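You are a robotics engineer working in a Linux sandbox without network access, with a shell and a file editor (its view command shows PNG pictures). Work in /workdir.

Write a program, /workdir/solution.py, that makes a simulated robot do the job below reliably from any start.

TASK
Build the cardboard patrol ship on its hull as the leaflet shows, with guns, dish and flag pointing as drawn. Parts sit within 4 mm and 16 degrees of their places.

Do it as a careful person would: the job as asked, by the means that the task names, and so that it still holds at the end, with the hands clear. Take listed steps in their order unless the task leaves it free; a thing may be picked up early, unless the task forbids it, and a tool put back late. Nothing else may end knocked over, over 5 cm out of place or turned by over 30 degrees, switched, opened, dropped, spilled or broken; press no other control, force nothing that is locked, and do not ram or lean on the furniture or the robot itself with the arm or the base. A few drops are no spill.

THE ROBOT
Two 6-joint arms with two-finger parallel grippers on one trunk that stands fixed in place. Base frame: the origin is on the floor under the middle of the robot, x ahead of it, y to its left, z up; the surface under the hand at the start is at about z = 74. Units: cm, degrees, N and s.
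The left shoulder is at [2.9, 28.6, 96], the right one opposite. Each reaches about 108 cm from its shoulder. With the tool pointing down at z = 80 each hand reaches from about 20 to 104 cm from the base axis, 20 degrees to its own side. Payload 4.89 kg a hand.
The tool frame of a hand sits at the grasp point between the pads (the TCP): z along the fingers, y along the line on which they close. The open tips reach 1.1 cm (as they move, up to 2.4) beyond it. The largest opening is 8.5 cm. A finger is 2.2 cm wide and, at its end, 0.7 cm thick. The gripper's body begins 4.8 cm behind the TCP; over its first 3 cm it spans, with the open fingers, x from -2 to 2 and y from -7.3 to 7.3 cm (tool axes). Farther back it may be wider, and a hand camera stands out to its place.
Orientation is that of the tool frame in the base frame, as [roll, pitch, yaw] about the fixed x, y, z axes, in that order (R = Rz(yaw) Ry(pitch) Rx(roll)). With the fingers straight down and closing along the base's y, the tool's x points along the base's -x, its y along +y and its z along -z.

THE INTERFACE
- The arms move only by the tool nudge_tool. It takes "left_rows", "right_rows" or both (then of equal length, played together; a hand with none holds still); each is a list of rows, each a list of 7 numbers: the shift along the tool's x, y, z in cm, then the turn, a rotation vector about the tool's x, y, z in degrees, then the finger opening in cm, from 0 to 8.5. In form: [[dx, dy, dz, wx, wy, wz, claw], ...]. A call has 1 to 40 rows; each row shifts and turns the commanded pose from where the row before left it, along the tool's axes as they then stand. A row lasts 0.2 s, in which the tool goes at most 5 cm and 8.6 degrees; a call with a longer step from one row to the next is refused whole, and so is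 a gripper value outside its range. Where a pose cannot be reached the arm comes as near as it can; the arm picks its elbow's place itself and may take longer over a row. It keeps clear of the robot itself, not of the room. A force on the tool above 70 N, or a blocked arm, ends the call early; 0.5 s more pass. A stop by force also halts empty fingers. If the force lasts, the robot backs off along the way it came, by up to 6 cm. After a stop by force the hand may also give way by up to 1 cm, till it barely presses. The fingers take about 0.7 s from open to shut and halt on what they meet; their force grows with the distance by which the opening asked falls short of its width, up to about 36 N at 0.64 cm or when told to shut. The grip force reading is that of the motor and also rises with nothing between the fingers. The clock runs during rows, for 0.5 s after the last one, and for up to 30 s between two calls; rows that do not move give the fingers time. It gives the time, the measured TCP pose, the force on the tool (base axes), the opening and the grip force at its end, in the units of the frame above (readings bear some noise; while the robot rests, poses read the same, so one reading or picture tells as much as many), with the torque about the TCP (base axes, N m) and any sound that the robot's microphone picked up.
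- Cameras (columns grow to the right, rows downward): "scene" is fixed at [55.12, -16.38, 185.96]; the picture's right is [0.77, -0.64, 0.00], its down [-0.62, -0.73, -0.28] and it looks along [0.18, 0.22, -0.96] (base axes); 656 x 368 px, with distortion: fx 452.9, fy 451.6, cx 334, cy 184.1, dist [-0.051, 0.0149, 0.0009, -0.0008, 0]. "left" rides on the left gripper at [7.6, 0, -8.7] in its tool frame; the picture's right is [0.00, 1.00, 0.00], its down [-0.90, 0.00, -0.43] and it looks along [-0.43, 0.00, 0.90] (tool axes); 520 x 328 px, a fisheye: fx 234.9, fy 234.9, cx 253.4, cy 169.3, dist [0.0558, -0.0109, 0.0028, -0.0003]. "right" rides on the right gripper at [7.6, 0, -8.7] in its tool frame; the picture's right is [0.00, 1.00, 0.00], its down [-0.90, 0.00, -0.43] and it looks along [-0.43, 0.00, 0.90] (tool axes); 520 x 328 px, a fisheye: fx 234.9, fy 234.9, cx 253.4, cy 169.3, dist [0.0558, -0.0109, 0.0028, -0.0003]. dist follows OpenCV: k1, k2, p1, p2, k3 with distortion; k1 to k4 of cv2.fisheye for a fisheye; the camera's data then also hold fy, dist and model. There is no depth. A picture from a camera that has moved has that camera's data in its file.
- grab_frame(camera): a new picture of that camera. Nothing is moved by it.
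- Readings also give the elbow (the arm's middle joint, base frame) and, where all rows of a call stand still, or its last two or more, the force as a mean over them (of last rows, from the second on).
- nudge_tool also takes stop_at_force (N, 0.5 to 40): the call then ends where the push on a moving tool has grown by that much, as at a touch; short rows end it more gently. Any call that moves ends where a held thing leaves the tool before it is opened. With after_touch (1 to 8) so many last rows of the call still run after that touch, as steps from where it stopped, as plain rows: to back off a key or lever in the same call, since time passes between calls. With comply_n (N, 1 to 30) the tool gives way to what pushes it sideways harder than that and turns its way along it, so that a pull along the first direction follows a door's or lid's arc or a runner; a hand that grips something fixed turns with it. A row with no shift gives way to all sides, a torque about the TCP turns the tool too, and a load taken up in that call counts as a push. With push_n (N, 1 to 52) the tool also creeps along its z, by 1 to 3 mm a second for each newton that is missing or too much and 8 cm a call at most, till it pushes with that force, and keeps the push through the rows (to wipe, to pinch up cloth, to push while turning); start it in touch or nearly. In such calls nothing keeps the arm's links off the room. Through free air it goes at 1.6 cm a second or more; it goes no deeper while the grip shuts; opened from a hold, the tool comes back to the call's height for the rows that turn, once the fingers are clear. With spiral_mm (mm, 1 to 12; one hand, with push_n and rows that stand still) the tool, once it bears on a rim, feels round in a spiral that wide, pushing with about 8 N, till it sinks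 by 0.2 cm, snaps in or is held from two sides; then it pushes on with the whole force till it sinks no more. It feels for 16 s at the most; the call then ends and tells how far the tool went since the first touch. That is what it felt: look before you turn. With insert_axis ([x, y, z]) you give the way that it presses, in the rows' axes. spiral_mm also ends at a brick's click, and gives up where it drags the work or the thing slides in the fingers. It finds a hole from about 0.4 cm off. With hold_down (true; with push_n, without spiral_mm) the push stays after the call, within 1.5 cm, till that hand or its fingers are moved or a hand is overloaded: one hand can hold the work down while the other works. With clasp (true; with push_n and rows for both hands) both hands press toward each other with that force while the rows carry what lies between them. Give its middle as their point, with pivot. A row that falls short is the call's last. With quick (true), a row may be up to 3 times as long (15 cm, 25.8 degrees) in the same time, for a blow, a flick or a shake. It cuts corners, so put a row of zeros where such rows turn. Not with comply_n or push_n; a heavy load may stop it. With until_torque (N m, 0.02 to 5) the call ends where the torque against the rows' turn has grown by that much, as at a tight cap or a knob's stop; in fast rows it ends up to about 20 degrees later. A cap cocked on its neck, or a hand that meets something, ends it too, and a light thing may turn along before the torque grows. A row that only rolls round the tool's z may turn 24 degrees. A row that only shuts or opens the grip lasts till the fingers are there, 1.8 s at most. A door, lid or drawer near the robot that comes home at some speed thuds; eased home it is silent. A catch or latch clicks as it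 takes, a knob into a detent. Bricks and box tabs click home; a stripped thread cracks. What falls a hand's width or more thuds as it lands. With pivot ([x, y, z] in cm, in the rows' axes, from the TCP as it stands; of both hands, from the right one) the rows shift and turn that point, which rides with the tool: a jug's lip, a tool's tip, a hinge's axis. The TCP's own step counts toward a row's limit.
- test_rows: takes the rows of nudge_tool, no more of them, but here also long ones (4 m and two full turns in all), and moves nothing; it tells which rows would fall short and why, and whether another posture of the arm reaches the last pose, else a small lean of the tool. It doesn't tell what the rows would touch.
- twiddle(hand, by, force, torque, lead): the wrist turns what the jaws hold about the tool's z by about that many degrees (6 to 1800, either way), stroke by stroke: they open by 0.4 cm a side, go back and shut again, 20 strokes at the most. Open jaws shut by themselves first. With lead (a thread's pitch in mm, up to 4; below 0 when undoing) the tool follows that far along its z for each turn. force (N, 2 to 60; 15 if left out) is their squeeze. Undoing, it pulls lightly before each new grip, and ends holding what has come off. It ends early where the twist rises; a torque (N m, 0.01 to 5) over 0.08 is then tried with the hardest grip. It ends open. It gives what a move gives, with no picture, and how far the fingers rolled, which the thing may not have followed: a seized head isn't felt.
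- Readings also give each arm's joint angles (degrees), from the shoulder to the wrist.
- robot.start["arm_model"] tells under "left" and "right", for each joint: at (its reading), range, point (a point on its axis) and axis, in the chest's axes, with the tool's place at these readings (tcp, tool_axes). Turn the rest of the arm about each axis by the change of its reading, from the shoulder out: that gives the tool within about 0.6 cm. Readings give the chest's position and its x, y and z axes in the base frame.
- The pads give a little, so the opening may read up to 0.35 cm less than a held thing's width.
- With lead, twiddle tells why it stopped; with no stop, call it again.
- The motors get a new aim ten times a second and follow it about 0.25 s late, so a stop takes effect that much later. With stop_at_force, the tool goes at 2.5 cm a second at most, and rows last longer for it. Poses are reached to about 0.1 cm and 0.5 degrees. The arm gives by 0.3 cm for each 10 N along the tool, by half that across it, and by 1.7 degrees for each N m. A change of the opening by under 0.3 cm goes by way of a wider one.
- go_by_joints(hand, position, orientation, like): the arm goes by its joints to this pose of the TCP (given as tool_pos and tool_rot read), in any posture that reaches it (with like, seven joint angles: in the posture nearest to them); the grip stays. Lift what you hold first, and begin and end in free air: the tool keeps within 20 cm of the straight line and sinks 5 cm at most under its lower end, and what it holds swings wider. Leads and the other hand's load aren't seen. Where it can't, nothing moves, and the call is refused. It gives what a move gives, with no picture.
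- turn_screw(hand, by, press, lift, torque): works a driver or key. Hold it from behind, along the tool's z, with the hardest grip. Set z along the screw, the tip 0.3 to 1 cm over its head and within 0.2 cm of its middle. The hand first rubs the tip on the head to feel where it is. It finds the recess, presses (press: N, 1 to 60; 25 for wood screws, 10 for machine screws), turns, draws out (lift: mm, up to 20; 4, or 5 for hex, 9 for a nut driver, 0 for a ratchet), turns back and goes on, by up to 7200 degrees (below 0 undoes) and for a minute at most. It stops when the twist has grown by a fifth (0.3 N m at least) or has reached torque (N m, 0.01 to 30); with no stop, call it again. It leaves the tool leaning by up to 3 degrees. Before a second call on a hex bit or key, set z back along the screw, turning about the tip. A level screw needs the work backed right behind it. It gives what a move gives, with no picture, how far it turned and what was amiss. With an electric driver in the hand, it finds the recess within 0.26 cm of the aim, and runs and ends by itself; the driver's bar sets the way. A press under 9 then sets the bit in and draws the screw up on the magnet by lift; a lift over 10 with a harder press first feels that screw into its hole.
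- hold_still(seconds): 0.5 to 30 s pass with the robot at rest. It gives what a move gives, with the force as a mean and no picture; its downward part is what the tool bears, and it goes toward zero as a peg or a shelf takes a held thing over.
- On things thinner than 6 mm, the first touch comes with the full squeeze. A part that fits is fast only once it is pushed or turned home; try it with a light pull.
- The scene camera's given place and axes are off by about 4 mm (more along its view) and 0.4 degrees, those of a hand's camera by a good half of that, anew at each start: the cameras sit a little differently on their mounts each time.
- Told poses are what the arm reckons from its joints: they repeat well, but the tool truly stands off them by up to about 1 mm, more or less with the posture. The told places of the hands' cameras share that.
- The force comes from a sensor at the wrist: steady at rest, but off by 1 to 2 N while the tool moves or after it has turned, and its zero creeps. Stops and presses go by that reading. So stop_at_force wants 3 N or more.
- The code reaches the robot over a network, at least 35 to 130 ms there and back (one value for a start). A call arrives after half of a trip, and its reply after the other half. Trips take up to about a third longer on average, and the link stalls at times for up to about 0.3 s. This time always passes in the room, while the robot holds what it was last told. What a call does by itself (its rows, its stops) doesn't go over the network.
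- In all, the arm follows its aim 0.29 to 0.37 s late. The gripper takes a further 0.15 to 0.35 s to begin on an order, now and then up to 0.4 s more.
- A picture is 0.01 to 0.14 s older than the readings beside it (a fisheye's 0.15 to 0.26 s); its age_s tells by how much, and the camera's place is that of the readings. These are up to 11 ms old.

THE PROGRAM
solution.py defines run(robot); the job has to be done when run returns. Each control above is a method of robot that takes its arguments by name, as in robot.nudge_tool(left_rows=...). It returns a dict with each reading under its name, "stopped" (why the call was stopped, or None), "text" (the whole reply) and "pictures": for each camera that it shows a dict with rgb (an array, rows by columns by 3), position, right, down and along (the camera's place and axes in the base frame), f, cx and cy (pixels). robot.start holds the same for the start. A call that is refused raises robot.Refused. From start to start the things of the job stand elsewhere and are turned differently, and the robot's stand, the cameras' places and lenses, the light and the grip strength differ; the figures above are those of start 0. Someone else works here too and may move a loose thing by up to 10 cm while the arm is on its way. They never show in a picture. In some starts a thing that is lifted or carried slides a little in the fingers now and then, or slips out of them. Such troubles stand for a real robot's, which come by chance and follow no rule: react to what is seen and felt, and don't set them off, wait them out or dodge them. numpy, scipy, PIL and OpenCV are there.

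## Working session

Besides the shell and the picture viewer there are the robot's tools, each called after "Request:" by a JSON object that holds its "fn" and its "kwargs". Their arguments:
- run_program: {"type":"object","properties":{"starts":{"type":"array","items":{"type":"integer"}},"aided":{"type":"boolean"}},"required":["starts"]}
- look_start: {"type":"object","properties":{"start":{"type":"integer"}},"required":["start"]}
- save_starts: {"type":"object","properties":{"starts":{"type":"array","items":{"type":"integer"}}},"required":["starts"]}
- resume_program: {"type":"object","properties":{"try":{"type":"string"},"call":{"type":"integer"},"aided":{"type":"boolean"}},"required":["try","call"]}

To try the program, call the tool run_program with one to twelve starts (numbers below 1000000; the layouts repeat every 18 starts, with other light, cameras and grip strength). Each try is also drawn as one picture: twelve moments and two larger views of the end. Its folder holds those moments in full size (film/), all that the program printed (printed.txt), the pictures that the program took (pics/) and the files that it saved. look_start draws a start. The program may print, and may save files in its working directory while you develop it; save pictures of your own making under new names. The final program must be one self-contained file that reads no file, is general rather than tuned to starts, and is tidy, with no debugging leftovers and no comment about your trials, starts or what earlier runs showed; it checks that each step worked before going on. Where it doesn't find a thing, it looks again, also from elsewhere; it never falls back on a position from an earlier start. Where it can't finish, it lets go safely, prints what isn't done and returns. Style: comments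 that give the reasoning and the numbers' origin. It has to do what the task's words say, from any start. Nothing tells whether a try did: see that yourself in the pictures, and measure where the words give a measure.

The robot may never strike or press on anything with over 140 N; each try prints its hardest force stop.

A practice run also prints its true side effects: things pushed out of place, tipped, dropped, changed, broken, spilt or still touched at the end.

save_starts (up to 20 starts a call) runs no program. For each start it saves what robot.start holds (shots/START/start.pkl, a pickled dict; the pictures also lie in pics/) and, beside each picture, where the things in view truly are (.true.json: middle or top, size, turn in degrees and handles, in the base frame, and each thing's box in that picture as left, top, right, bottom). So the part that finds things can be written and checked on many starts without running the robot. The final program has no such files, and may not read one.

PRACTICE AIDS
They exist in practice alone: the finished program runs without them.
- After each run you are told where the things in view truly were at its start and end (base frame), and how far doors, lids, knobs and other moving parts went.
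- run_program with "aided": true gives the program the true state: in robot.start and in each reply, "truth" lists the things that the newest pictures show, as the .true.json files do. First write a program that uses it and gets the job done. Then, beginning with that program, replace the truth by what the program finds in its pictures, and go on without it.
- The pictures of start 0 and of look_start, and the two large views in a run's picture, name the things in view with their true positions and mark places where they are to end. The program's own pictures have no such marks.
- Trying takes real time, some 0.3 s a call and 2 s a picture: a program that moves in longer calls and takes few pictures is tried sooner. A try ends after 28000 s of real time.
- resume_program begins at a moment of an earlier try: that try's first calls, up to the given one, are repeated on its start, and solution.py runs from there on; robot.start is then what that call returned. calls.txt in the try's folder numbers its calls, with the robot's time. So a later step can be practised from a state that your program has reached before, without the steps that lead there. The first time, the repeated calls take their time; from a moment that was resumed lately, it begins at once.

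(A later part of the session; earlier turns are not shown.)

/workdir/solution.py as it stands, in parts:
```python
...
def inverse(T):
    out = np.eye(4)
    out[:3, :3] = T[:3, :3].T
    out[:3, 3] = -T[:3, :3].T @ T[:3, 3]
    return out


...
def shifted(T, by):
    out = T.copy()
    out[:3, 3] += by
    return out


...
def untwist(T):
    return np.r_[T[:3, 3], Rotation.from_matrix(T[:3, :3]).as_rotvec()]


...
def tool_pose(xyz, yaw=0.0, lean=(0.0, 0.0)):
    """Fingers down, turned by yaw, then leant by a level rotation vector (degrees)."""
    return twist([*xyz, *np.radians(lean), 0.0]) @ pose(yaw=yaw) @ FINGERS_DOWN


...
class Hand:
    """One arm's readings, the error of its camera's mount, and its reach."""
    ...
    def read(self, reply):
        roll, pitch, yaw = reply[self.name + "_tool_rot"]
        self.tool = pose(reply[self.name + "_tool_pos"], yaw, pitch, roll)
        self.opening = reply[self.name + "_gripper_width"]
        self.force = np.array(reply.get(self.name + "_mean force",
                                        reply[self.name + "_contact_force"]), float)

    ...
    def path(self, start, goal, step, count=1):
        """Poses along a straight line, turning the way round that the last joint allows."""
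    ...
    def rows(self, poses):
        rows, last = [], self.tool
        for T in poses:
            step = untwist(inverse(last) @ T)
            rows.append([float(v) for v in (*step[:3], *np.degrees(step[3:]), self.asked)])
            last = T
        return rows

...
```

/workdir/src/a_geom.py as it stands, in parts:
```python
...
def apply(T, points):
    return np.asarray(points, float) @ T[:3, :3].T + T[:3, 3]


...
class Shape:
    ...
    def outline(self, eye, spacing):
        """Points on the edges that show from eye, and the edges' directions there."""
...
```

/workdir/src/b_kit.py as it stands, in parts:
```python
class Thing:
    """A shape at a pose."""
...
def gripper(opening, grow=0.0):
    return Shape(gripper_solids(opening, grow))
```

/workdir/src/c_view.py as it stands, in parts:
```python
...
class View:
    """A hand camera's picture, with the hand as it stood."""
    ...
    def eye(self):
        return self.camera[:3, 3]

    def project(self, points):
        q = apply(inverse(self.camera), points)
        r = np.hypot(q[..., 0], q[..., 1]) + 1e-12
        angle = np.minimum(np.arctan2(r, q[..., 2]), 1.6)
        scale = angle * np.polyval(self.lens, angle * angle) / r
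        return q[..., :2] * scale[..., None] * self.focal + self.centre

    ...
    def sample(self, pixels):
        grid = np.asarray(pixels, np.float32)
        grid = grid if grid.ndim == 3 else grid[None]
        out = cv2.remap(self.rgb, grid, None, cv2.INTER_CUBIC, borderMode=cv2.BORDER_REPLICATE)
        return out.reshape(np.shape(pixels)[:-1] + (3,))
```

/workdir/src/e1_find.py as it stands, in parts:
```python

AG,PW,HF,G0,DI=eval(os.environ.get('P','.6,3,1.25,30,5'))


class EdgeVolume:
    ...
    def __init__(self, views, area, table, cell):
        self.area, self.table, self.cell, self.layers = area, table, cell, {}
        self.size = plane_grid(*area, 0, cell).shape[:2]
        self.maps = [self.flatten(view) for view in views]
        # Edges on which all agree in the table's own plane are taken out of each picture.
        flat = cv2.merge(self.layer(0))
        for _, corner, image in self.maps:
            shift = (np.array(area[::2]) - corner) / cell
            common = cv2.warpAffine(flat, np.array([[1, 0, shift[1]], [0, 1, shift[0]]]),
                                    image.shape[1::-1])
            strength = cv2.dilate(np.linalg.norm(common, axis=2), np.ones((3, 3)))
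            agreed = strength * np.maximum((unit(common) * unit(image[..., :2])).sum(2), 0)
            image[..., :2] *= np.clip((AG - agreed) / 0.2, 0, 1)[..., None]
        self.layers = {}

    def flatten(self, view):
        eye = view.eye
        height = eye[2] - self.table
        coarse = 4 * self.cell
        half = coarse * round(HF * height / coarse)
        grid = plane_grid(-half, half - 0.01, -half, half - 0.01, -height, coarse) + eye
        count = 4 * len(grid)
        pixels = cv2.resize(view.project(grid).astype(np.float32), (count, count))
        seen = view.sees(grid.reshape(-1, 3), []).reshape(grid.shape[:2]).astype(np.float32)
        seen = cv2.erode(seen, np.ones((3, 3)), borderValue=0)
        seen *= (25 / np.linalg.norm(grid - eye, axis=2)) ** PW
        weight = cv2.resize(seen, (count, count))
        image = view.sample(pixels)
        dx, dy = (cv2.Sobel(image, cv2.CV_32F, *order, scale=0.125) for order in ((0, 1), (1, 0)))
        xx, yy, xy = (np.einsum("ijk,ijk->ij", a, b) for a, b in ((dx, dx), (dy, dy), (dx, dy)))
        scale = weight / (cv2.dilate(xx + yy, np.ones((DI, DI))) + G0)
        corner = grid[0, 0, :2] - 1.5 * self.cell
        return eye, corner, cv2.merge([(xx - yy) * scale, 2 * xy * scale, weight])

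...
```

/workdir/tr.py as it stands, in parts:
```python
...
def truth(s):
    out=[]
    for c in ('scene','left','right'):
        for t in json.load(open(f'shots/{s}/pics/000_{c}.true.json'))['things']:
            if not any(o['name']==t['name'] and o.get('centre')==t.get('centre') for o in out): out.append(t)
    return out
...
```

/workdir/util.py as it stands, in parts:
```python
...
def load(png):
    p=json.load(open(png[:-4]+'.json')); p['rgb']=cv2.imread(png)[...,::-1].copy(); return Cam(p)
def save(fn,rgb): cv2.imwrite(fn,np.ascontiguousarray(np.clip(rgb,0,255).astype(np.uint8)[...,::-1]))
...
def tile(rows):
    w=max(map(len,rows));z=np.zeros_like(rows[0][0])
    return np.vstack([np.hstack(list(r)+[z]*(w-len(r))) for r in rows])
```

```bash
cd /workdir; cat dev.py exp1.py tdet.py tdet2.py tr.py util.py; ls runs tmp
```

```text
import json,pickle,glob,os,sys,time
os.environ.setdefault('OPENBLAS_NUM_THREADS','1')
for _f in sorted(glob.glob('/workdir/src/*.py')): exec(compile(open(_f).read(),_f,'exec'))
from util import save,tile
from tr import truth
def loadpic(png):
    p=json.load(open(png[:-4]+'.json')); p['rgb']=cv2.imread(png)[...,::-1].copy(); return p
def survey(s):
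    st,log=pickle.load(open(sorted(glob.glob(f'/workdir/runs/*_start{s}/survey.pkl'))[-1],'rb'))
    H={n:Hand(n,st) for n in('left','right')};V=[]
    for k,p,rep in log: H[k].read(rep);V.append(View(p,H[k]))
    return H,V

def run(robot):
    import pickle
    H={n:Hand(n,robot.start) for n in('left','right')};log=[];views=[]
    def both(goals):
        n=max(len(H[k].path(H[k].tool,g,4.8)) for k,g in goals.items())
        rep=robot.nudge_tool(**{k+'_rows':H[k].rows(H[k].path(H[k].tool,g,4.8,n)+[g]*2) for k,g in goals.items()})
        for h in H.values(): h.read(rep)
        for k,g in goals.items():
            e=untwist(inverse(g)@H[k].tool)
            if rep['stopped'] or np.linalg.norm(e[:3])>.2: print(k,rep['stopped'],e.round(2),g[:3,3])
            p=robot.grab_frame(camera=k)['pictures'][k];log.append((k,p,{a:b for a,b in rep.items() if a!='pictures'}));views.append(View(p,H[k]))
    for y in (0,1):
        both({'left':tool_pose([62,14+22*y,114]),'right':tool_pose([62,-36+22*y,114])})
    mat=find_mat(views,74.0);print(mat[:3,3],yaw_of(mat))
    for i,x in enumerate((-35,-22.5,-10,2.5,15)):
        for y in (40,24,8)[::1 if i%2==0 else -1]:
            goals={}
            for k,yy in(('left',y),('right',y-48)):
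                p=apply(mat,[x,yy,16]);p[0]=max(p[0],36)
                out=unit((p-H[k].base)*[1,1,0])
                goals[k]=next(T for T in (tool_pose(p-out*b,0,np.cross(out,[0,0,1])[:2]*min(15,2*b)) for b in range(30)) if H[k].reaches(T,25))
            both(goals)
    pickle.dump((dict((a,b) for a,b in robot.start.items() if a!='pictures'),log),open('survey.pkl','wb'))
from dev import *
for s in map(int,sys.argv[1:]):
    H,V=survey(s);t0=time.time()
    mat=find_mat(V[:4],74.);x,y=mat[:2,3]
    g=apply(mat,plane_grid(-16,16,-33,33,0,1.).reshape(-1,3))
    for h in H.values(): h.cast=np.median(np.vstack([tint(v.sample(v.project(g)))[v.sees(g,[])] for v in V if v.hand is h]),0)-MAT_TINT
    vol=EdgeVolume(V,(x-65,x+45,y-60,y+60),74.,.5)
    hull=vol.search('hull',np.eye(4),2,[])[0]
    fit([(hull,V)],widths=(5,3,2,1.2),calibrate=list(H.values()))
    vol=EdgeVolume(V[4:],(x-48,x+33,y-52,y+52),74.05,.2);T=truth(s);out=[]
    for name in SHAPES:
        if name=='hull':continue
        n={'small gun':4,'tube bundle':2}.get(name,1);o=[]
        for th in vol.search(name,np.eye(4),5*n+3,[hull]):
            vs=best_views(th.middle,V[4:],[hull],5);fit([(th,vs)],[hull],widths=(2.5,1.2));su=likeness(th,vs,[hull])
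            ok=[t for t in T if t['name']==name and np.hypot(*(th.middle-t['centre'])[:2])<.35 and abs(wrap(yaw_of(th.T)-t['yaw'],PERIOD[name]))<(6 if name!='radome' else 99)]
            o.append((su,th.vs[0],'' if ok or name in('small gun','helideck') else '!!!',th))
        o.sort(key=lambda a:-a[0]);k=[]
        for a in o:
            if all(np.linalg.norm(a[3].middle-b[3].middle)>2.5 for b in k):k.append(a)
        out.append(name[-6:]+' '+' '.join('%.2f/%d%s'%a[:3] for a in k[:n])+(' (%.2f)'%k[n][0] if len(k)>n else ''))
    print(s,'; '.join(out),round(time.time()-t0))
from dev import *
R={}
for s in (0,1,2,6,7,9,12,14,17):
    H,V=survey(s);fn=f'tmp/cal{s}.pkl'
    if not os.path.exists(fn):
        mat=find_mat(V[:4],74.);x,y=mat[:2,3]
        hull=EdgeVolume(V,(x-65,x+45,y-60,y+60),74.,.5).search('hull',np.eye(4),2,[])[0]
        fit([(hull,V)],widths=(5,3,2,1.2),calibrate=list(H.values()))
        pickle.dump((x,y,hull.T,[h.mount_error for h in H.values()]),open(fn,'wb'))
    x,y,T,me=pickle.load(open(fn,'rb'));hull=Thing('hull',SHAPES['hull'],T)
    for h,m in zip(H.values(),me):h.mount_error=m
    vol=EdgeVolume(V[4:],(x-48,x+33,y-52,y+52),T[2,3],.2);T=truth(s)
    for name in ('radar dish','red flag','mast','anchor locker','mast tower','radome'):
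        c=vol.search(name,np.eye(4),30,[hull]);t=[t for t in T if t['name']==name][0]
        R.setdefault(name,[]).append(next(('%d/%.2f'%th.vs for th in c if np.hypot(*(th.middle-t['centre'])[:2])<.4 and (name=='radome' or abs(wrap(yaw_of(th.T)-t['yaw'],PERIOD[name]))<20)),'--'))
print(os.environ['P'])
for k,v in R.items():print('  ',k,*v)
import json,glob,sys
def truth(s):
    out=[]
    for c in ('scene','left','right'):
        for t in json.load(open(f'shots/{s}/pics/000_{c}.true.json'))['things']:
            if not any(o['name']==t['name'] and o.get('centre')==t.get('centre') for o in out): out.append(t)
    return out
if __name__=='__main__':
  for s in map(int,sys.argv[1:]):
    print(s)
    for t in truth(s): print('  ',{k:v for k,v in t.items() if k!='box'})
import json,pickle,glob,os
from base import *
def load(png):
    p=json.load(open(png[:-4]+'.json')); p['rgb']=cv2.imread(png)[...,::-1].copy(); return Cam(p)
def save(fn,rgb): cv2.imwrite(fn,np.ascontiguousarray(np.clip(rgb,0,255).astype(np.uint8)[...,::-1]))
np.set_printoptions(precision=2,suppress=True,linewidth=160)
def vgrid(c,ctr,half,n=280):
    ctr=np.array(ctr,float);d=ctr-c.pos;d/=np.linalg.norm(d)
    r=np.cross(d,[0,0,1.]); r=r/np.linalg.norm(r) if np.linalg.norm(r)>.1 else -c.R[0]
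    dn=np.cross(d,r);t=(np.arange(n)+.5)/n*2-1
    return ctr+half*(t[None,:,None]*r+t[:,None,None]*dn),(d,r,dn)
def crop(c,ctr,half,n=280,gamma=.8):
    uv=c.project(vgrid(c,ctr,half,n)[0]).astype(np.float32)
    o=cv2.remap(c.rgb,uv[...,0],uv[...,1],cv2.INTER_CUBIC)
    return (255*(o/255.)**gamma).astype(np.uint8)
def tile(rows):
    w=max(map(len,rows));z=np.zeros_like(rows[0][0])
    return np.vstack([np.hstack(list(r)+[z]*(w-len(r))) for r in rows])
runs:
002_start0
003_start16
004_start16
005_start0
005_start1
005_start2
006_start1
006_start12
006_start14
006_start17
006_start6
006_start7
006_start9

tmp:
a.png
cal0.pkl
cal1.pkl
cal12.pkl
cal14.pkl
cal17.pkl
cal2.pkl
cal6.pkl
cal7.pkl
cal9.pkl
dims.pkl
leaf.png
m0.png
m1.png
m2.png
o1
o2
p0.png
p1.png
p2.png
p3.png
s0.png
s1.png
s2.png
s3.png
```

View /workdir/start0/pics/000_scene.png

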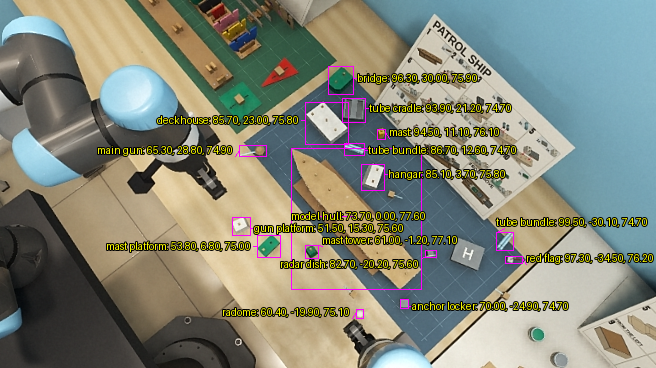

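View /workdir/tmp/leaf.png

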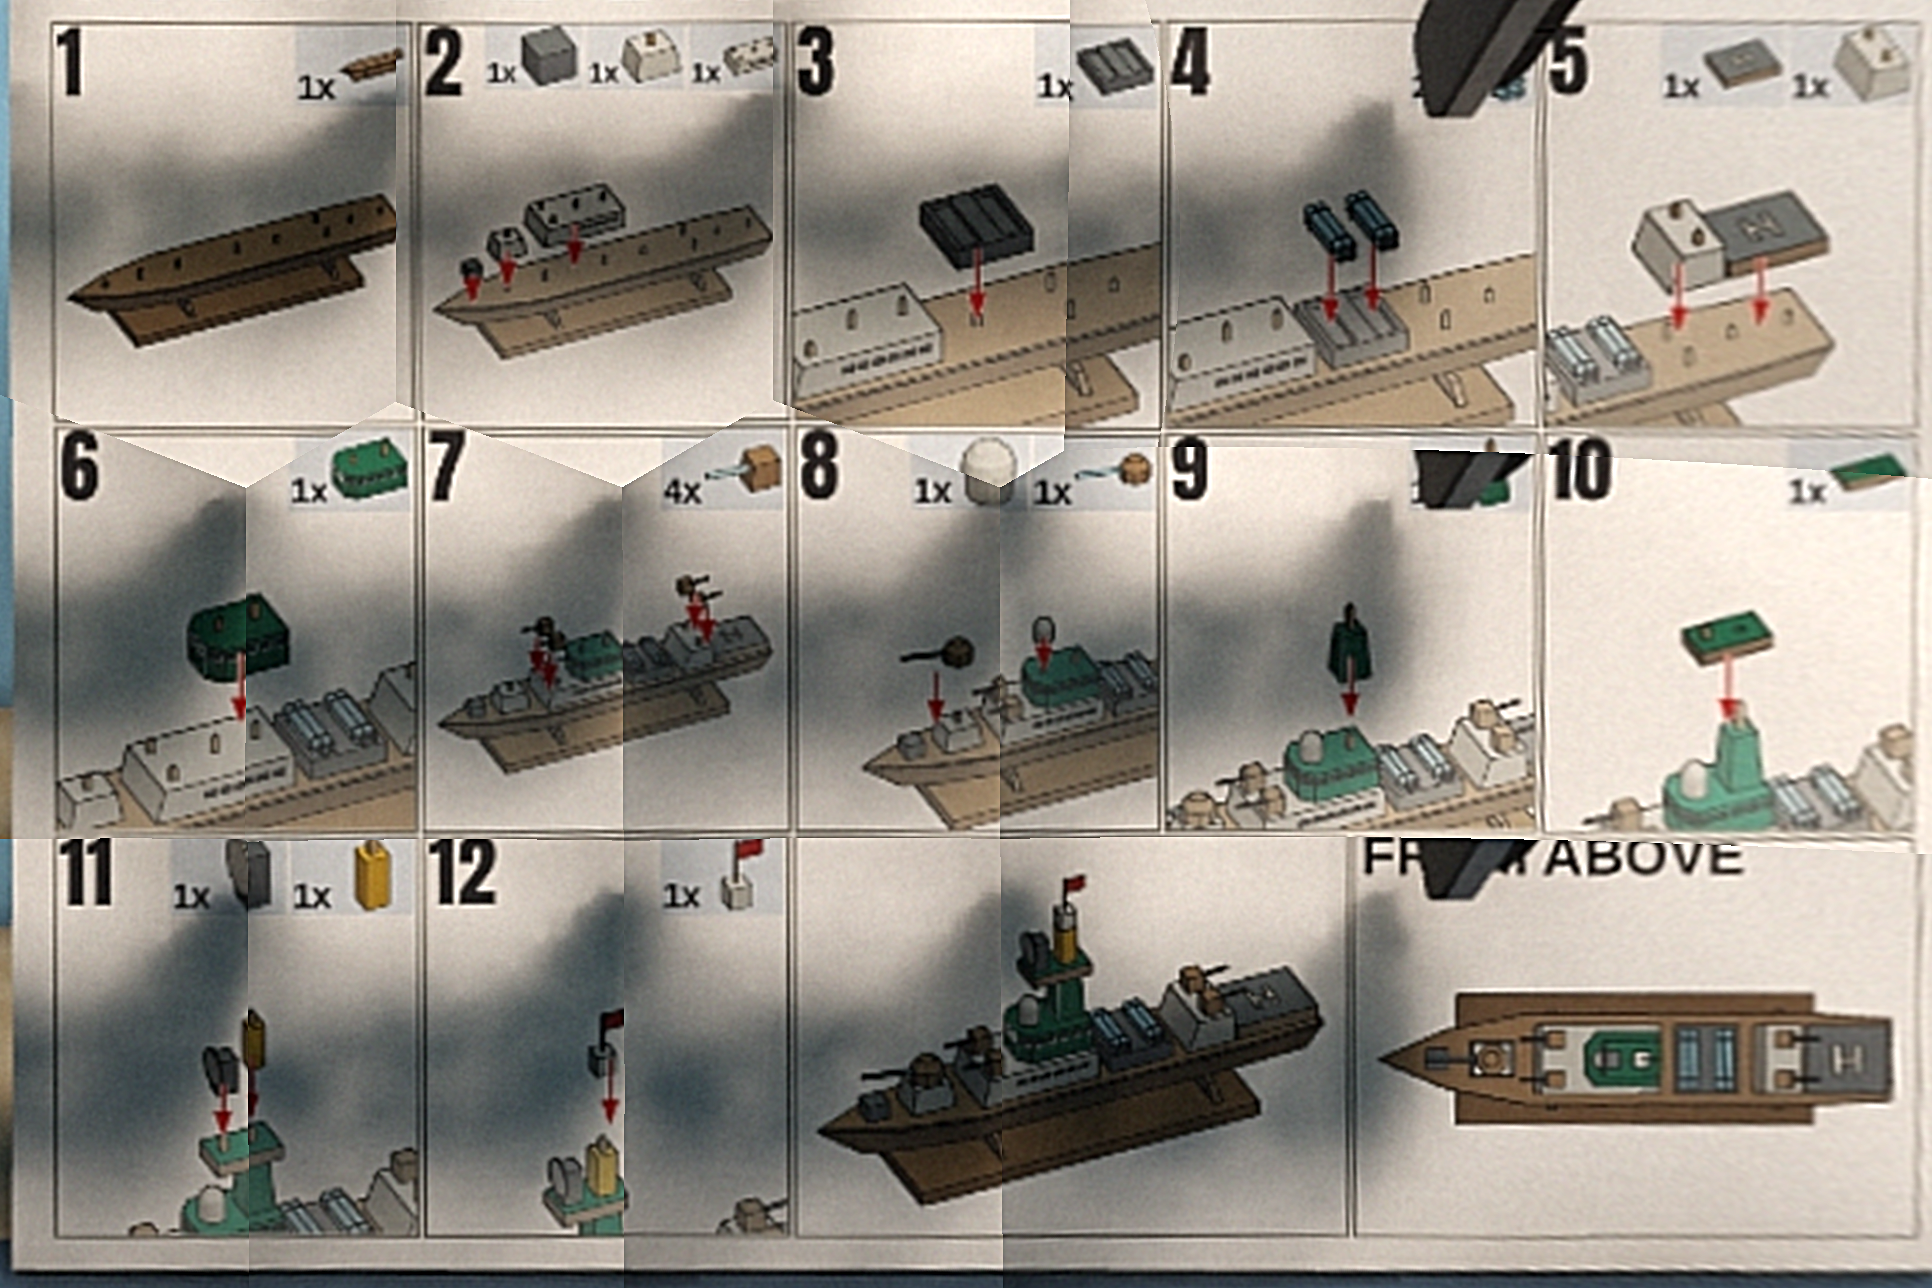

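```bash
cd /workdir; python - <<'E'
from tr import truth
import numpy as np
for s in range(18):
    T=truth(s)
    h=[t for t in T if t['name']=='hull'][0]
    P=np.array([t['centre'] for t in T if t['name']!='hull'])
    d=np.minimum(np.hypot(P[:,0]-6,P[:,1]-42),np.hypot(P[:,0]-6,P[:,1]+42))
    print(s,h['centre'],h['yaw'],'x',P[:,0].min(),P[:,0].max(),'y',P[:,1].min(),P[:,1].max(),'far',d.max().round(1))
print(truth(0)[:3])
E
```

```text
Traceback (most recent call last):
  File "<stdin>", line 5, in <module>
IndexError: list index out of range
```

```bash
cd /workdir; python - <<'E'
from tr import truth
import numpy as np
for s in range(18):
    T=truth(s)
    h=[t for t in T if 'hull' in t['name']][0]
    Q=[t for t in T if 'hull' not in t['name']]
    P=np.array([t['centre'] for t in Q])
    d=np.minimum(np.hypot(P[:,0]-6,P[:,1]-42),np.hypot(P[:,0]-6,P[:,1]+42))
    D=np.linalg.norm(P[:,None,:2]-P[:,:2],axis=2)+99*np.eye(len(P))
    print(s,h['centre'],h['yaw'],'x',P[:,0].min(),P[:,0].max(),'y',P[:,1].min(),P[:,1].max(),'far',np.sort(d)[-3:].round(1),'near',D.min().round(1))
print(truth(0)[:2])
E
ls runs/005_start0 runs/005_start0/pics | head -20; tail -30 runs/005_start0/printed.txt | cut -c1-600; head -5 runs/005_start0/calls.txt | cut -c1-300
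```

```text
0 [73.7, 0.0, 77.6] -89.0 x 51.5 99.5 y -34.5 30.0 far [91.6 93.7 94.3] near 4.9
1 [58.5, 8.0, 77.6] -90.0 x 39.6 80.2 y -17.0 44.3 far [77.2 82.5 83.7] near 5.6
2 [63.4, 13.6, 77.6] -1.0 x 55.1 91.0 y -34.7 31.6 far [82.7 88.6 94.5] near 5.4
3 [61.8, 0.9, 77.6] -91.0 x 44.3 94.2 y -35.1 28.9 far [79.3 85.6 89.4] near 4.4
4 [63.5, 8.0, 77.6] -90.0 x 44.0 93.0 y -25.3 36.2 far [81.7 87.7 89.9] near 6.8
5 [63.5, 3.0, 77.6] -90.0 x 43.7 92.2 y -26.1 36.2 far [80.5 85.4 87.7] near 5.2
6 [62.4, 17.4, 77.6] -89.0 x 48.9 89.9 y -17.6 44.9 far [84.8 85.2 87.5] near 6.2
7 [72.9, -2.9, 77.6] -90.0 x 56.7 101.3 y -35.8 31.0 far [89.  92.7 95.6] near 5.7
8 [73.4, 11.0, 77.6] -90.0 x 56.9 96.1 y -15.6 48.2 far [92.6 93.7 99.2] near 5.8
9 [73.5, 3.0, 77.6] -90.0 x 55.6 96.0 y -29.3 38.1 far [90.9 93.5 96. ] near 6.0
10 [72.6, 4.4, 77.6] -89.0 x 52.4 95.2 y -12.6 33.8 far [91.1 92.6 96.7] near 6.4
11 [73.5, -2.0, 77.6] -90.0 x 53.3 104.5 y -32.5 31.3 far [93.6 97.1 99. ] near 6.3
12 [58.5, -7.0, 77.6] -90.0 x 39.3 76.8 y -44.3 26.6 far [74.2 74.4 79.6] near 5.8
13 [61.1, -7.2, 77.6] -91.0 x 45.0 84.2 y -33.3 31.1 far [77.5 79.1 82.5] near 5.0
14 [56.0, 7.4, 77.6] 71.0 x 56.9 87.1 y -24.6 41.6 far [82.5 82.9 90. ] near 6.2
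15 [64.2, 11.7, 77.6] -91.0 x 39.0 84.5 y -20.6 44.8 far [80.3 80.7 82.7] near 7.9
16 [58.5, -2.0, 77.6] -90.0 x 38.3 81.5 y -30.9 29.9 far [77.2 78.3 82.4] near 4.9
17 [66.5, -3.2, 77.6] 91.0 x 59.5 89.0 y -34.3 35.2 far [87.1 91.2 92. ] near 5.5
[{'name': 'model hull', 'centre': [73.7, 0.0, 77.6], 'size': [43.0, 11.0, 7.3], 'yaw': -89.0, 'tilt': 0, 'foot_top_z': [74.0, 81.3], 'box': [291, 148, 421, 289]}, {'name': 'deckhouse', 'centre': [85.7, 23.0, 75.8], 'size': [10.6, 5.8, 3.7], 'yaw': -90.0, 'tilt': 0, 'foot_top_z': [74.0, 77.7], 'box': [305, 102, 348, 144]}]
runs/005_start0:
calls.txt
film
film.png
pics
printed.txt
solution.py
survey.pkl

runs/005_start0/pics:
000_left.json
000_left.png
000_right.json
000_right.png
000_scene.json
000_scene.png
002_left.json
002_left.png
003_right.json
003_right.png
mat 0.9762808
[83.  -2.5 74. ] 0.0
1 1.7 s nudge_tool
2 1.8 s grab_frame
3 1.9 s grab_frame
4 4.1 s nudge_tool
5 4.2 s grab_frame
```

```bash
cd /workdir; python - <<'E'
import re
s=open('src/e1_find.py').read()
s=s.replace("\nAG,PW,HF,G0,DI=eval(os.environ.get('P','.6,3,1.25,30,5'))\n","")
s=s.replace("(AG - agreed)","(0.55 - agreed)").replace("HF * height","1.15 * height").replace("** PW","** 2.5").replace("(DI, DI))) + G0","(3, 3))) + 20")
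open('src/e1_find.py','w').write(s)
E
cat > mk.sh <<'E'
#!/bin/bash
# usage: mk.sh [extra files]  -> solution.py with DEV lines kept
cat src/*.py "$@" > solution.py; python -m py_compile solution.py
E
chmod +x mk.sh
cat > exp2.py <<'E'

def run(robot):
    import pickle,os
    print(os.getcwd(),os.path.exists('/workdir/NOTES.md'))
    print(robot.start['arm_model']['left']['range'])
    H={n:Hand(n,robot.start) for n in('left','right')};log=[]
    def go(k,g,still=2,**o):
        rep=robot.nudge_tool(**{k+'_rows':H[k].rows(H[k].path(H[k].tool,g,4.8)+[g]*still)},**o)
        for h in H.values(): h.read(rep)
        e=untwist(inverse(g)@H[k].tool)
        print(k,rep['stopped'],e[:3].round(3),np.degrees(e[3:]).round(2),H[k].opening,rep[k+'_finger_force'],H[k].force,rep['clock'])
        return rep
    def pic(k,rep):
        p=robot.grab_frame(camera=k)['pictures'][k];log.append((k,p,{a:b for a,b in rep.items() if a!='pictures'}))
    L,R=H['left'],H['right']
    for g in (tool_pose([60,6,100]),tool_pose([120,6,100]),tool_pose([60,6,80],0,(0,70))):
        r=robot.test_rows(left_rows=L.rows([g]));print({a:b for a,b in r.items() if a!='pictures'})
    go('left',tool_pose([60,6,102]))
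    go('right',tool_pose([60,-6,108],90,(64.5,0)))
    for yaw in (0,-90,90):
        for w in (8.5,6,2.6,0) if yaw==-90 else (2.6,):
            L.asked=w;rep=go('left',tool_pose([60,6,102],yaw),7);pic('right',rep)
            if yaw==-90:pic('left',rep)
    go('right',tool_pose([50,-45,108]))
    # small moves
    g=tool_pose([60,6,95],20);go('left',g)
    for d in ([0,0,0],[0,0,0],[.05,0,0],[.1,0,0],[.1,.1,0],[0,0,0],[0,0,-3],[0,0,-3],[.2,0,-3],[.2,0,-3]):
        go('left',shifted(g,d),1)
    rep=go('left',shifted(g,[.2,0,-5]),0,stop_at_force=5)
    rep=go('left',shifted(g,[.2,0,-7]),2,stop_at_force=5)
    print(rep['text'])
    pickle.dump((dict((a,b) for a,b in robot.start.items() if a!='pictures'),log),open('grip.pkl','wb'))
E
./mk.sh exp2.py
```

```text
(no output)
```

Request:
{"fn": "run_program", "kwargs": {"starts": [16]}}

```text
start 16: the program ran to its end; ended at 49 s after 35 calls; force stops 0; side effects: none; picture: runs/007_start16/film.png
truly, at the start (base frame, cm): model hull middle [58.5, -2.0, 77.6], turned -90.0 degrees; deckhouse middle [81.5, 25.8, 75.8], turned 177.0 degrees; bridge middle [69.0, 13.3, 75.9], turned -64.0 degrees; mast tower middle [55.4, 24.6, 77.1], turned 90.0 degrees; mast platform middle [72.9, -30.1, 75.0], turned -12.0 degrees; mast middle [38.3, -9.3, 76.1], turned 94.0 degrees; radar dish middle [58.2, -30.9, 75.6], turned -16.0 degrees; red flag middle [44.8, -8.4, 76.2], turned -112.0 degrees; radome middle [39.7, -14.0, 75.1], turned -76.0 degrees; gun platform middle [45.5, 9.5, 75.6], turned 119.0 degrees; main gun middle [71.0, 29.9, 74.9], turned -4.0 degrees; anchor locker middle [69.8, -10.9, 74.7], turned 96.0 degrees; tube cradle middle [78.2, 11.8, 74.7], turned -79.0 degrees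; tube bundle middle [71.0, 3.7, 74.7], turned -157.0 degrees; tube bundle middle [79.3, 4.4, 74.7], turned 79.0 degrees; hangar middle [73.5, -5.0, 75.8], turned 18.0 degrees
truly, at the end (base frame, cm): model hull middle [58.5, -2.0, 77.6], turned -90.0 degrees; deckhouse middle [81.5, 25.8, 75.8], turned 177.0 degrees; bridge middle [69.0, 13.3, 75.9], turned -64.0 degrees; mast tower middle [55.4, 24.6, 77.1], turned 90.0 degrees; mast platform middle [72.9, -30.1, 75.0], turned -12.0 degrees; mast middle [38.3, -9.3, 76.1], turned 94.0 degrees; radar dish middle [58.2, -30.9, 75.6], turned -16.0 degrees; red flag middle [44.8, -8.4, 76.2], turned -112.0 degrees; radome middle [39.7, -14.0, 75.1], turned -76.0 degrees; gun platform middle [45.5, 9.5, 75.6], turned 119.0 degrees; main gun middle [71.0, 29.9, 74.9], turned -4.0 degrees; anchor locker middle [69.8, -10.9, 74.7], turned 96.0 degrees; tube cradle middle [78.2, 11.8, 74.7], turned -79.0 degrees; tube bundle middle [71.0, 3.7, 74.7], turned -157.0 degrees; tube bundle middle [79.3, 4.4, 74.7], turned 79.0 degrees; hangar middle [73.5, -5.0, 75.8], turned 18.0 degrees
] 8.52 0.1 [ 0.83 -0.57  2.3 ] 6.7
left None [ 0.01 -0.05  0.02] [-0.4  0.1  0. ] 2.59 0.0 [-0.23  0.01 -0.19] 9.0
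left None [-0.03 -0.02 -0.01] [-0.1 -0.1 -0.1] 8.52 0.1 [-0.22  1.49  0.92] 13.3
left None [-0.02 -0.02 -0.01] [-0.1 -0.1 -0.1] 6.05 0.1 [-0.41  1.63  0.79] 15.9
left None [ 0.    0.07 -0.01] [-0.1 -0.1 -0.1] 2.64 0.0 [-0.42  1.49  0.97] 18.3
left None [ 0.09 -0.05 -0.01] [ 0.4 -0.2  0.4] 0.0 30.1 [-0.06  1.55  0.86] 20.8
left None [-0.07  0.03  0.02] [-0.1 -0.1 -0.2] 2.59 0.1 [-0.2  -1.55 -0.61] 27.4
right None [-0.07  0.    0.12] [-0.  -0.3 -0.1] 8.52 0.0 [-0.17 -0.09 -0.08] 32.3
left None [-0.034 -0.023  0.06 ] [-0.2 -0.1 -0. ] 2.59 0.1 [-0.3  -0.46  0.07] 35.2
left None [-0.033 -0.055 -0.05 ] [-0.2 -0.1 -0. ] 2.59 0.1 [-0.3  0.2  0.4] 36.2
left None [-0.015  0.069  0.08 ] [ 0.3 -0.  -0. ] 2.59 0.0 [ 0.3 -0.3 -0.4] 37.3
left None [ 0.023 -0.034 -0.02 ] [ 0.3 -0.  -0. ] 2.59 0.1 [-0.2  0.1 -0.6] 38.4
left None [ 0.077 -0.036 -0.02 ] [-0.2 -0.1 -0. ] 2.59 0.1 [-0.5 -0.3 -0.4] 39.4
left None [-0.003  0.009 -0.05 ] [-0.2 -0.1 -0. ] 2.59 0.0 [-0.8 -0.4 -0.3] 40.5
left None [-0.031  0.085  0.08 ] [ 0.3 -0.  -0. ] 2.59 0.0 [-0.8 -0.3  0.4] 41.5
left None [-0.021 -0.029 -0.01 ] [-0.2  0.  -0. ] 2.59 0.0 [-0.2 -0.3  0.1] 42.6
left None [-0.031 -0.032 -0.02 ] [-0.2  0.  -0. ] 2.59 0.1 [ 0.  -0.1  0.2] 43.6
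left None [ 0.04   0.036 -0.03 ] [ 0.3 -0.  -0. ] 2.59 0.1 [-0.6 -0.1  0.5] 44.7
left None [-0.035 -0.109 -0.04 ] [-0.2  0.  -0. ] 2.59 0.1 [-0.4 -0.8 -0.2] 45.8
left None [0.061 0.065 0.1  ] [ 0.3  0.1 -0.1] 2.59 0.2 [0.1 0.5 0.7] 47.2
left None [-0.042  0.027  0.02 ] [-0.2  0.1  0. ] 2.59 0.0 [-0.09 -0.4  -0.19] 49.1
clock: 49.1
left_tool_pos: [60.23, 6.04, 87.98]
left_tool_rot: [179.8, -0.1, -160.0]
left_contact_force: [-0.3, -0.3, -0.1]
left_mean force: [-0.09, -0.4, -0.19]
left_moment: [0.05, -0.06, 0.0]
left_gripper_width: 2.59
left_finger_force: 0.0
left_joint angles: [21.7, 29.0, 0.0, 93.3, 122.1, 90.1, 41.8]
left_elbow: [24.89, 33.7, 133.19]
right_tool_pos: [50.07, -44.99, 107.88]
right_tool_rot: [-180.0, 0.3, -179.9]
right_contact_force: [-0.4, 0.5, -0.1]
right_mean force: [-0.53, 0.21, -0.21]
right_moment: [-0.08, -0.06, 0.01]
right_gripper_width: 8.52
right_finger_force: 0.1
right_joint angles: [-21.6, -9.2, 0.0, 107.8, 98.9, 89.9, -21.7]
right_elbow: [0.02, -38.92, 138.02]
left joints allow a turn about the tool's z of: [210.0, -130.0]
chest position: [-0.01, -0.0, 96.01]
chest axes: [[1.0, 0.0, 0.0], [0.0, 1.0, 0.0], [0.0, 0.0, 1.0]]
```

```bash
cd /workdir; head -7 runs/007_start16/printed.txt | cut -c1-900; cat > t1.py <<'E'
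from dev import *
st,log=pickle.load(open('runs/007_start16/grip.pkl','rb'))
H={n:Hand(n,st) for n in('left','right')};out=[];own=[]
for k,p,rep in log:
    for h in H.values():h.read(rep)
    v=View(p,H[k]);L=H['left'];print(k,(inverse(H[k].tool)@v.told)[:3,3],p.get('age_s'))
    S=2 if k=='right' else 1
    im=cv2.resize((255*(p['rgb']/255.)**.6).astype(np.uint8),None,fx=S,fy=S,interpolation=cv2.INTER_CUBIC)
    g=Thing('g',gripper(L.opening),L.tool)
    pts,_=g.shape.outline(apply(inverse(g.T),v.eye),.25)
    for u in (v.project(apply(g.T,pts))+.5)*S: 
        if 0<=u[0]<im.shape[1] and 0<=u[1]<im.shape[0]: im[int(u[1]),int(u[0])]=(255,0,0)
    (out if k=='right' else own).append(im[0:480,250:770] if k=='right' else im)
save('tmp/a.png',np.vstack([tile([out[:3],out[3:]]),tile([[own[0],own[2],own[3]]])]))
E
python t1.py
```

```text
/workdir/runs/007_start16 True
[[-170.0, 170.0], [-95.0, 112.0], [0.0, 0.0], [2.0, 164.0], [-66.0, 273.0], [-170.0, 170.0], [-175.0, 175.0]]
{'stopped': None, 'text': 'every row is in reach', 'every row is in reach': ''}
{'stopped': None, 'text': 'left hand would fall short: row 1 (row 1: joint 3 at its end (1 is at the shoulder); short by 34.7 cm and 0.0 degrees; no clear posture reaches the last pose from here)', 'left hand would fall short': 'row 1 (row 1: joint 3 at its end (1 is at the shoulder); short by 34.7 cm and 0.0 degrees; no clear posture reaches the last pose from here)'}
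{'stopped': None, 'text': 'every row is in reach', 'every row is in reach': ''}
left None [-0.02 -0.02  0.02] [ 0.1 -0.1  0. ] 8.52 0.0 [ 0.28 -0.55 -0.01] 1.9
right None [0.04  0.01  0.008] [0.05 0.2  0.22] 8.52 0.1 [ 0.83 -0.57  2.3 ] 6.7
right [ 7.57 -0.02 -8.61] 0.183
right [ 7.57 -0.02 -8.61] 0.198
left [ 7.6   0.15 -8.85] 0.249
right [ 7.57 -0.02 -8.61] 0.174
left [ 7.58  0.15 -8.85] 0.258
right [ 7.57 -0.02 -8.61] 0.173
left [ 7.6   0.16 -8.84] 0.256
right [ 7.57 -0.02 -8.61] 0.172
left [ 7.57  0.18 -8.87] 0.235
right [ 7.57 -0.02 -8.61] 0.18
```

View /workdir/tmp/a.png

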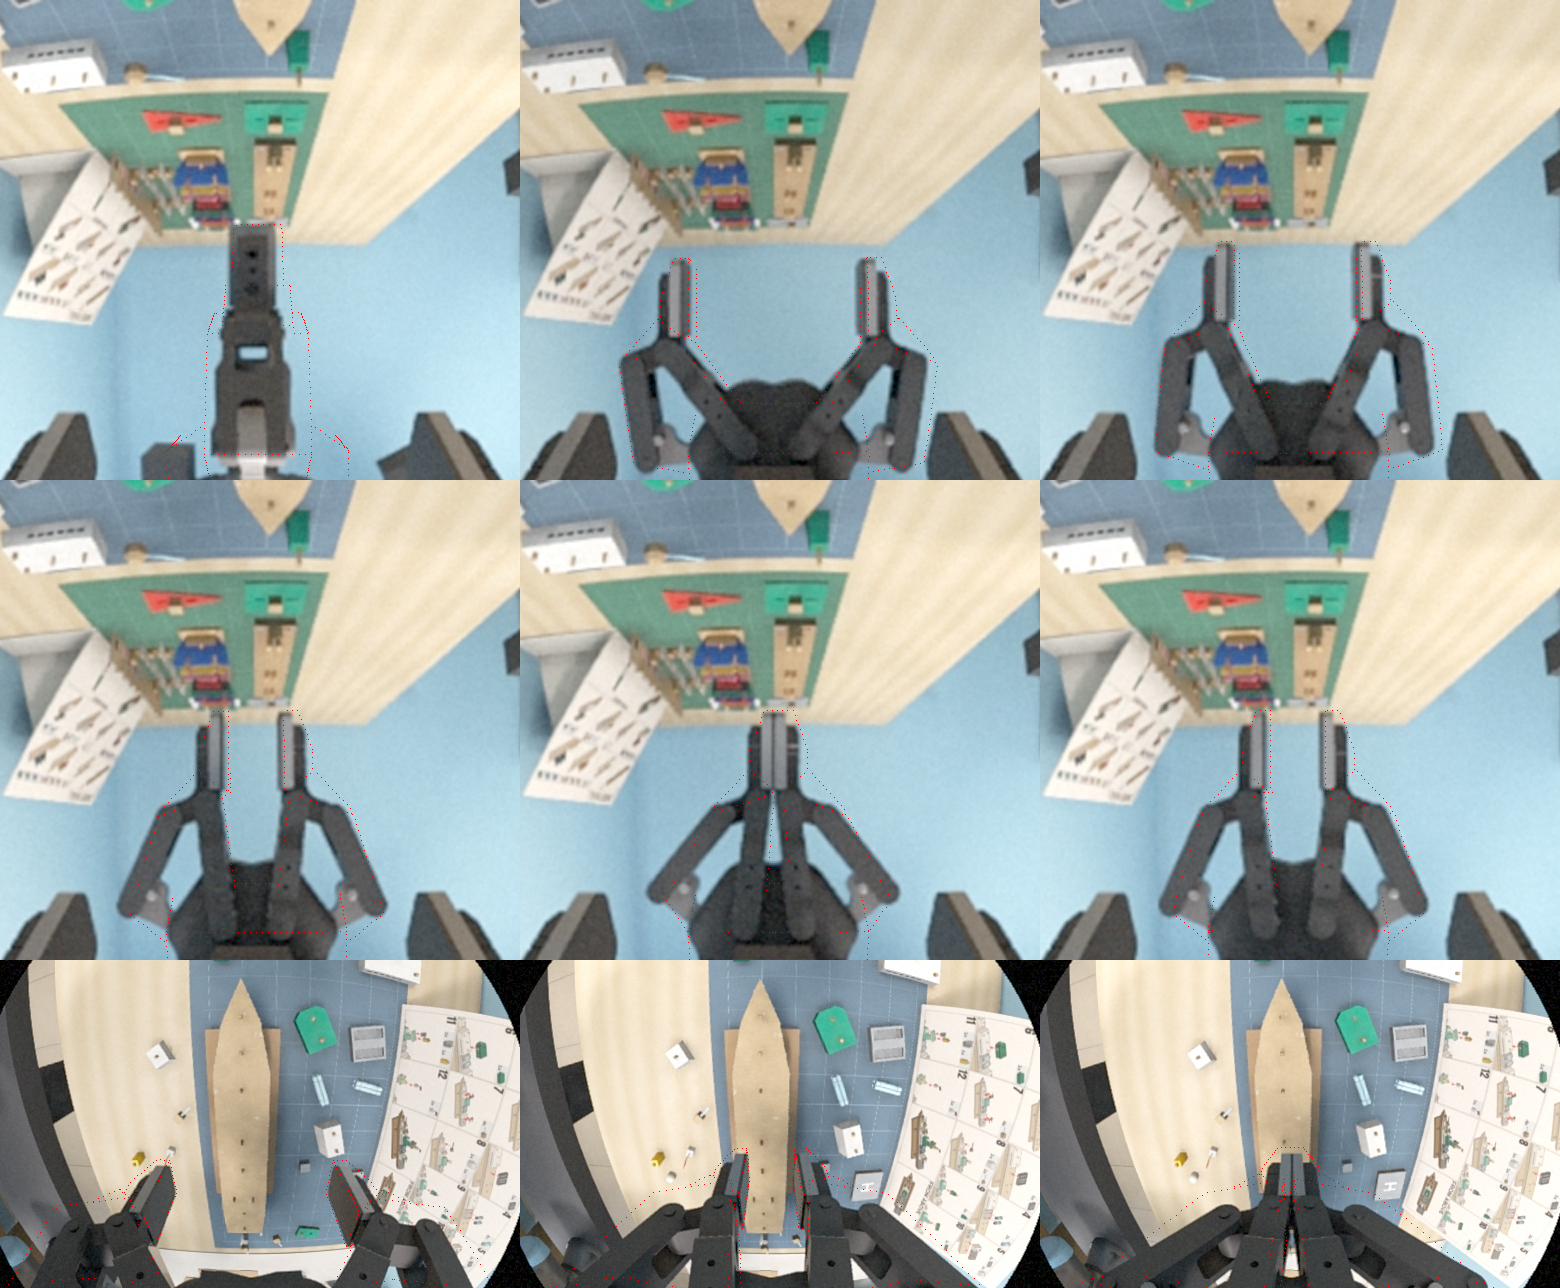

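```bash
cd /workdir; cat > t1.py <<'E'
from dev import *
st,log=pickle.load(open('runs/007_start16/grip.pkl','rb'))
H={n:Hand(n,st) for n in('left','right')};out=[]
for i,ax in((0,0),(1,1)):
    k,p,rep=log[i]
    for h in H.values():h.read(rep)
    v=View(p,H[k]);L=H['left']
    z,x=np.mgrid[-28:4:.08,-16:16:.08];P=np.zeros(z.shape+(3,));P[...,ax]=x;P[...,2]=z
    if ax:P[...,0]=7.6
    im=255*(np.clip(v.sample(v.project(apply(L.tool,P))),0,255)/255)**.6
    im[::25,::5]=im[::5,::25]=(255,0,0);out.append(im)
save('tmp/a.png',tile([out]))
E
python t1.py
```

```text
(no output)
```

View /workdir/tmp/a.png

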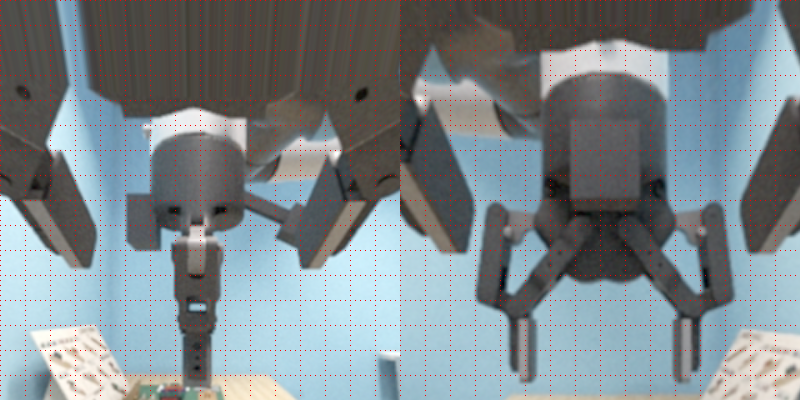

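```bash
cd /workdir; cat > exp2.py <<'E'

def run(robot):
    L=Hand('left',robot.start)
    def show(t,rep): L.read(rep);print(t,rep['left_tool_pos'],rep['left_tool_rot'],rep['left_gripper_width'])
    show('s',robot.start)
    show('go',robot.nudge_tool(left_rows=L.rows(L.path(L.tool,tool_pose([60,6,95],30),4.8))))
    for d,n in (([0]*6,2),([.03,0,0,0,0,0],10),([0,0,.03,0,0,0],6),([0,0,0,.15,0,0],7),([0,0,0,0,.15,0],7),([0,0,0,0,0,.15],5)):
        for i in range(n): show(d,robot.nudge_tool(left_rows=[d+[8.5]]))
    show('10x',robot.nudge_tool(left_rows=[[.03,0,0,0,0,0,8.5]]*10))
    r=robot.grab_frame(camera='left');print([k for k in r]);print(r['text'][:300])
E
./mk.sh exp2.py
```

```text
(no output)
```

Request:
{"fn": "run_program", "kwargs": {"starts": [16]}}

```text
start 16: the program ran to its end; ended at 36 s after 40 calls; force stops 0; side effects: none; picture: runs/008_start16/film.png
truly, at the start (base frame, cm): model hull middle [58.5, -2.0, 77.6], turned -90.0 degrees; deckhouse middle [81.5, 25.8, 75.8], turned 177.0 degrees; bridge middle [69.0, 13.3, 75.9], turned -64.0 degrees; mast tower middle [55.4, 24.6, 77.1], turned 90.0 degrees; mast platform middle [72.9, -30.1, 75.0], turned -12.0 degrees; mast middle [38.3, -9.3, 76.1], turned 94.0 degrees; radar dish middle [58.2, -30.9, 75.6], turned -16.0 degrees; red flag middle [44.8, -8.4, 76.2], turned -112.0 degrees; radome middle [39.7, -14.0, 75.1], turned -76.0 degrees; gun platform middle [45.5, 9.5, 75.6], turned 119.0 degrees; main gun middle [71.0, 29.9, 74.9], turned -4.0 degrees; anchor locker middle [69.8, -10.9, 74.7], turned 96.0 degrees; tube cradle middle [78.2, 11.8, 74.7], turned -79.0 degrees; tube bundle middle [71.0, 3.7, 74.7], turned -157.0 degrees; tube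 bundle middle [79.3, 4.4, 74.7], turned 79.0 degrees; hangar middle [73.5, -5.0, 75.8], turned 18.0 degrees
truly, at the end (base frame, cm): model hull middle [58.5, -2.0, 77.6], turned -90.0 degrees; deckhouse middle [81.5, 25.8, 75.8], turned 177.0 degrees; bridge middle [69.0, 13.3, 75.9], turned -64.0 degrees; mast tower middle [55.4, 24.6, 77.1], turned 90.0 degrees; mast platform middle [72.9, -30.1, 75.0], turned -12.0 degrees; mast middle [38.3, -9.3, 76.1], turned 94.0 degrees; radar dish middle [58.2, -30.9, 75.6], turned -16.0 degrees; red flag middle [44.8, -8.4, 76.2], turned -112.0 degrees; radome middle [39.7, -14.0, 75.1], turned -76.0 degrees; gun platform middle [45.5, 9.5, 75.6], turned 119.0 degrees; main gun middle [71.0, 29.9, 74.9], turned -4.0 degrees; anchor locker middle [69.8, -10.9, 74.7], turned 96.0 degrees; tube cradle middle [78.2, 11.8, 74.7], turned -79.0 degrees; tube bundle middle [71.0, 3.7, 74.7], turned -157.0 degrees; tube bundle middle [79.3, 4.4, 74.7], turned 79.0 degrees; hangar middle [73.5, -5.0, 75.8], turned 18.0 degrees
 5.95, 94.98] [180.0, 0.1, -150.0] 8.52
[0.03, 0, 0, 0, 0, 0] [59.99, 5.94, 94.98] [180.0, 0.1, -150.1] 8.52
[0.03, 0, 0, 0, 0, 0] [59.88, 5.9, 94.97] [180.0, 0.1, -150.0] 8.52
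[0.03, 0, 0, 0, 0, 0] [59.89, 5.9, 94.98] [180.0, 0.1, -150.0] 8.52
[0.03, 0, 0, 0, 0, 0] [59.89, 5.9, 94.98] [180.0, 0.1, -150.0] 8.52
[0.03, 0, 0, 0, 0, 0] [59.89, 5.9, 94.98] [180.0, 0.1, -150.0] 8.52
[0.03, 0, 0, 0, 0, 0] [59.79, 5.9, 94.97] [180.0, 0.1, -150.0] 8.52
[0.03, 0, 0, 0, 0, 0] [59.79, 5.9, 94.98] [180.0, 0.1, -150.0] 8.52
[0.03, 0, 0, 0, 0, 0] [59.79, 5.9, 94.98] [180.0, 0.1, -150.0] 8.52
[0.03, 0, 0, 0, 0, 0] [59.7, 5.85, 94.95] [180.0, 0.1, -150.0] 8.52
[0, 0, 0.03, 0, 0, 0] [59.7, 5.85, 94.96] [180.0, 0.1, -150.0] 8.52
[0, 0, 0.03, 0, 0, 0] [59.7, 5.85, 94.96] [180.0, 0.1, -150.0] 8.52
[0, 0, 0.03, 0, 0, 0] [59.7, 5.85, 94.96] [180.0, 0.1, -150.0] 8.52
[0, 0, 0.03, 0, 0, 0] [59.71, 5.87, 94.86] [180.0, 0.1, -150.0] 8.52
[0, 0, 0.03, 0, 0, 0] [59.71, 5.87, 94.87] [180.0, 0.1, -150.0] 8.52
[0, 0, 0.03, 0, 0, 0] [59.71, 5.87, 94.87] [180.0, 0.1, -150.0] 8.52
[0, 0, 0, 0.15, 0, 0] [59.71, 5.87, 94.87] [180.0, 0.1, -150.0] 8.52
[0, 0, 0, 0.15, 0, 0] [59.71, 5.87, 94.87] [180.0, 0.1, -150.0] 8.52
[0, 0, 0, 0.15, 0, 0] [59.71, 5.86, 94.78] [-179.5, 0.0, -150.0] 8.52
[0, 0, 0, 0.15, 0, 0] [59.7, 5.86, 94.78] [-179.6, 0.0, -150.0] 8.52
[0, 0, 0, 0.15, 0, 0] [59.7, 5.86, 94.78] [-179.6, 0.0, -150.0] 8.52
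[0, 0, 0, 0.15, 0, 0] [59.71, 5.87, 94.78] [-179.1, -0.1, -150.0] 8.52
[0, 0, 0, 0.15, 0, 0] [59.7, 5.86, 94.79] [-179.1, -0.1, -150.1] 8.52
[0, 0, 0, 0, 0.15, 0] [59.7, 5.86, 94.78] [-179.1, -0.1, -150.1] 8.52
[0, 0, 0, 0, 0.15, 0] [59.69, 5.86, 94.78] [-179.1, -0.1, -150.1] 8.52
[0, 0, 0, 0, 0.15, 0] [59.69, 5.88, 94.78] [-179.2, -0.6, -150.0] 8.52
[0, 0, 0, 0, 0.15, 0] [59.7, 5.87, 94.78] [-179.2, -0.6, -150.1] 8.52
[0, 0, 0, 0, 0.15, 0] [59.7, 5.87, 94.79] [-179.2, -0.6, -150.1] 8.52
[0, 0, 0, 0, 0.15, 0] [59.71, 5.87, 94.79] [-179.2, -0.6, -150.0] 8.52
[0, 0, 0, 0, 0.15, 0] [59.74, 5.77, 94.78] [-179.3, -1.1, -150.0] 8.52
[0, 0, 0, 0, 0, 0.15] [59.74, 5.78, 94.78] [-179.3, -1.1, -150.0] 8.52
[0, 0, 0, 0, 0, 0.15] [59.74, 5.78, 94.79] [-179.3, -1.1, -150.0] 8.52
[0, 0, 0, 0, 0, 0.15] [59.75, 5.78, 94.79] [-178.8, -1.2, -150.5] 8.52
[0, 0, 0, 0, 0, 0.15] [59.74, 5.78, 94.79] [-178.8, -1.2, -150.6] 8.52
[0, 0, 0, 0, 0, 0.15] [59.74, 5.78, 94.78] [-178.8, -1.2, -150.6] 8.52
10x [59.55, 5.71, 94.78] [-178.8, -1.2, -150.6] 8.52
['stopped', 'text', 'taken', 'pictures']
taken
```

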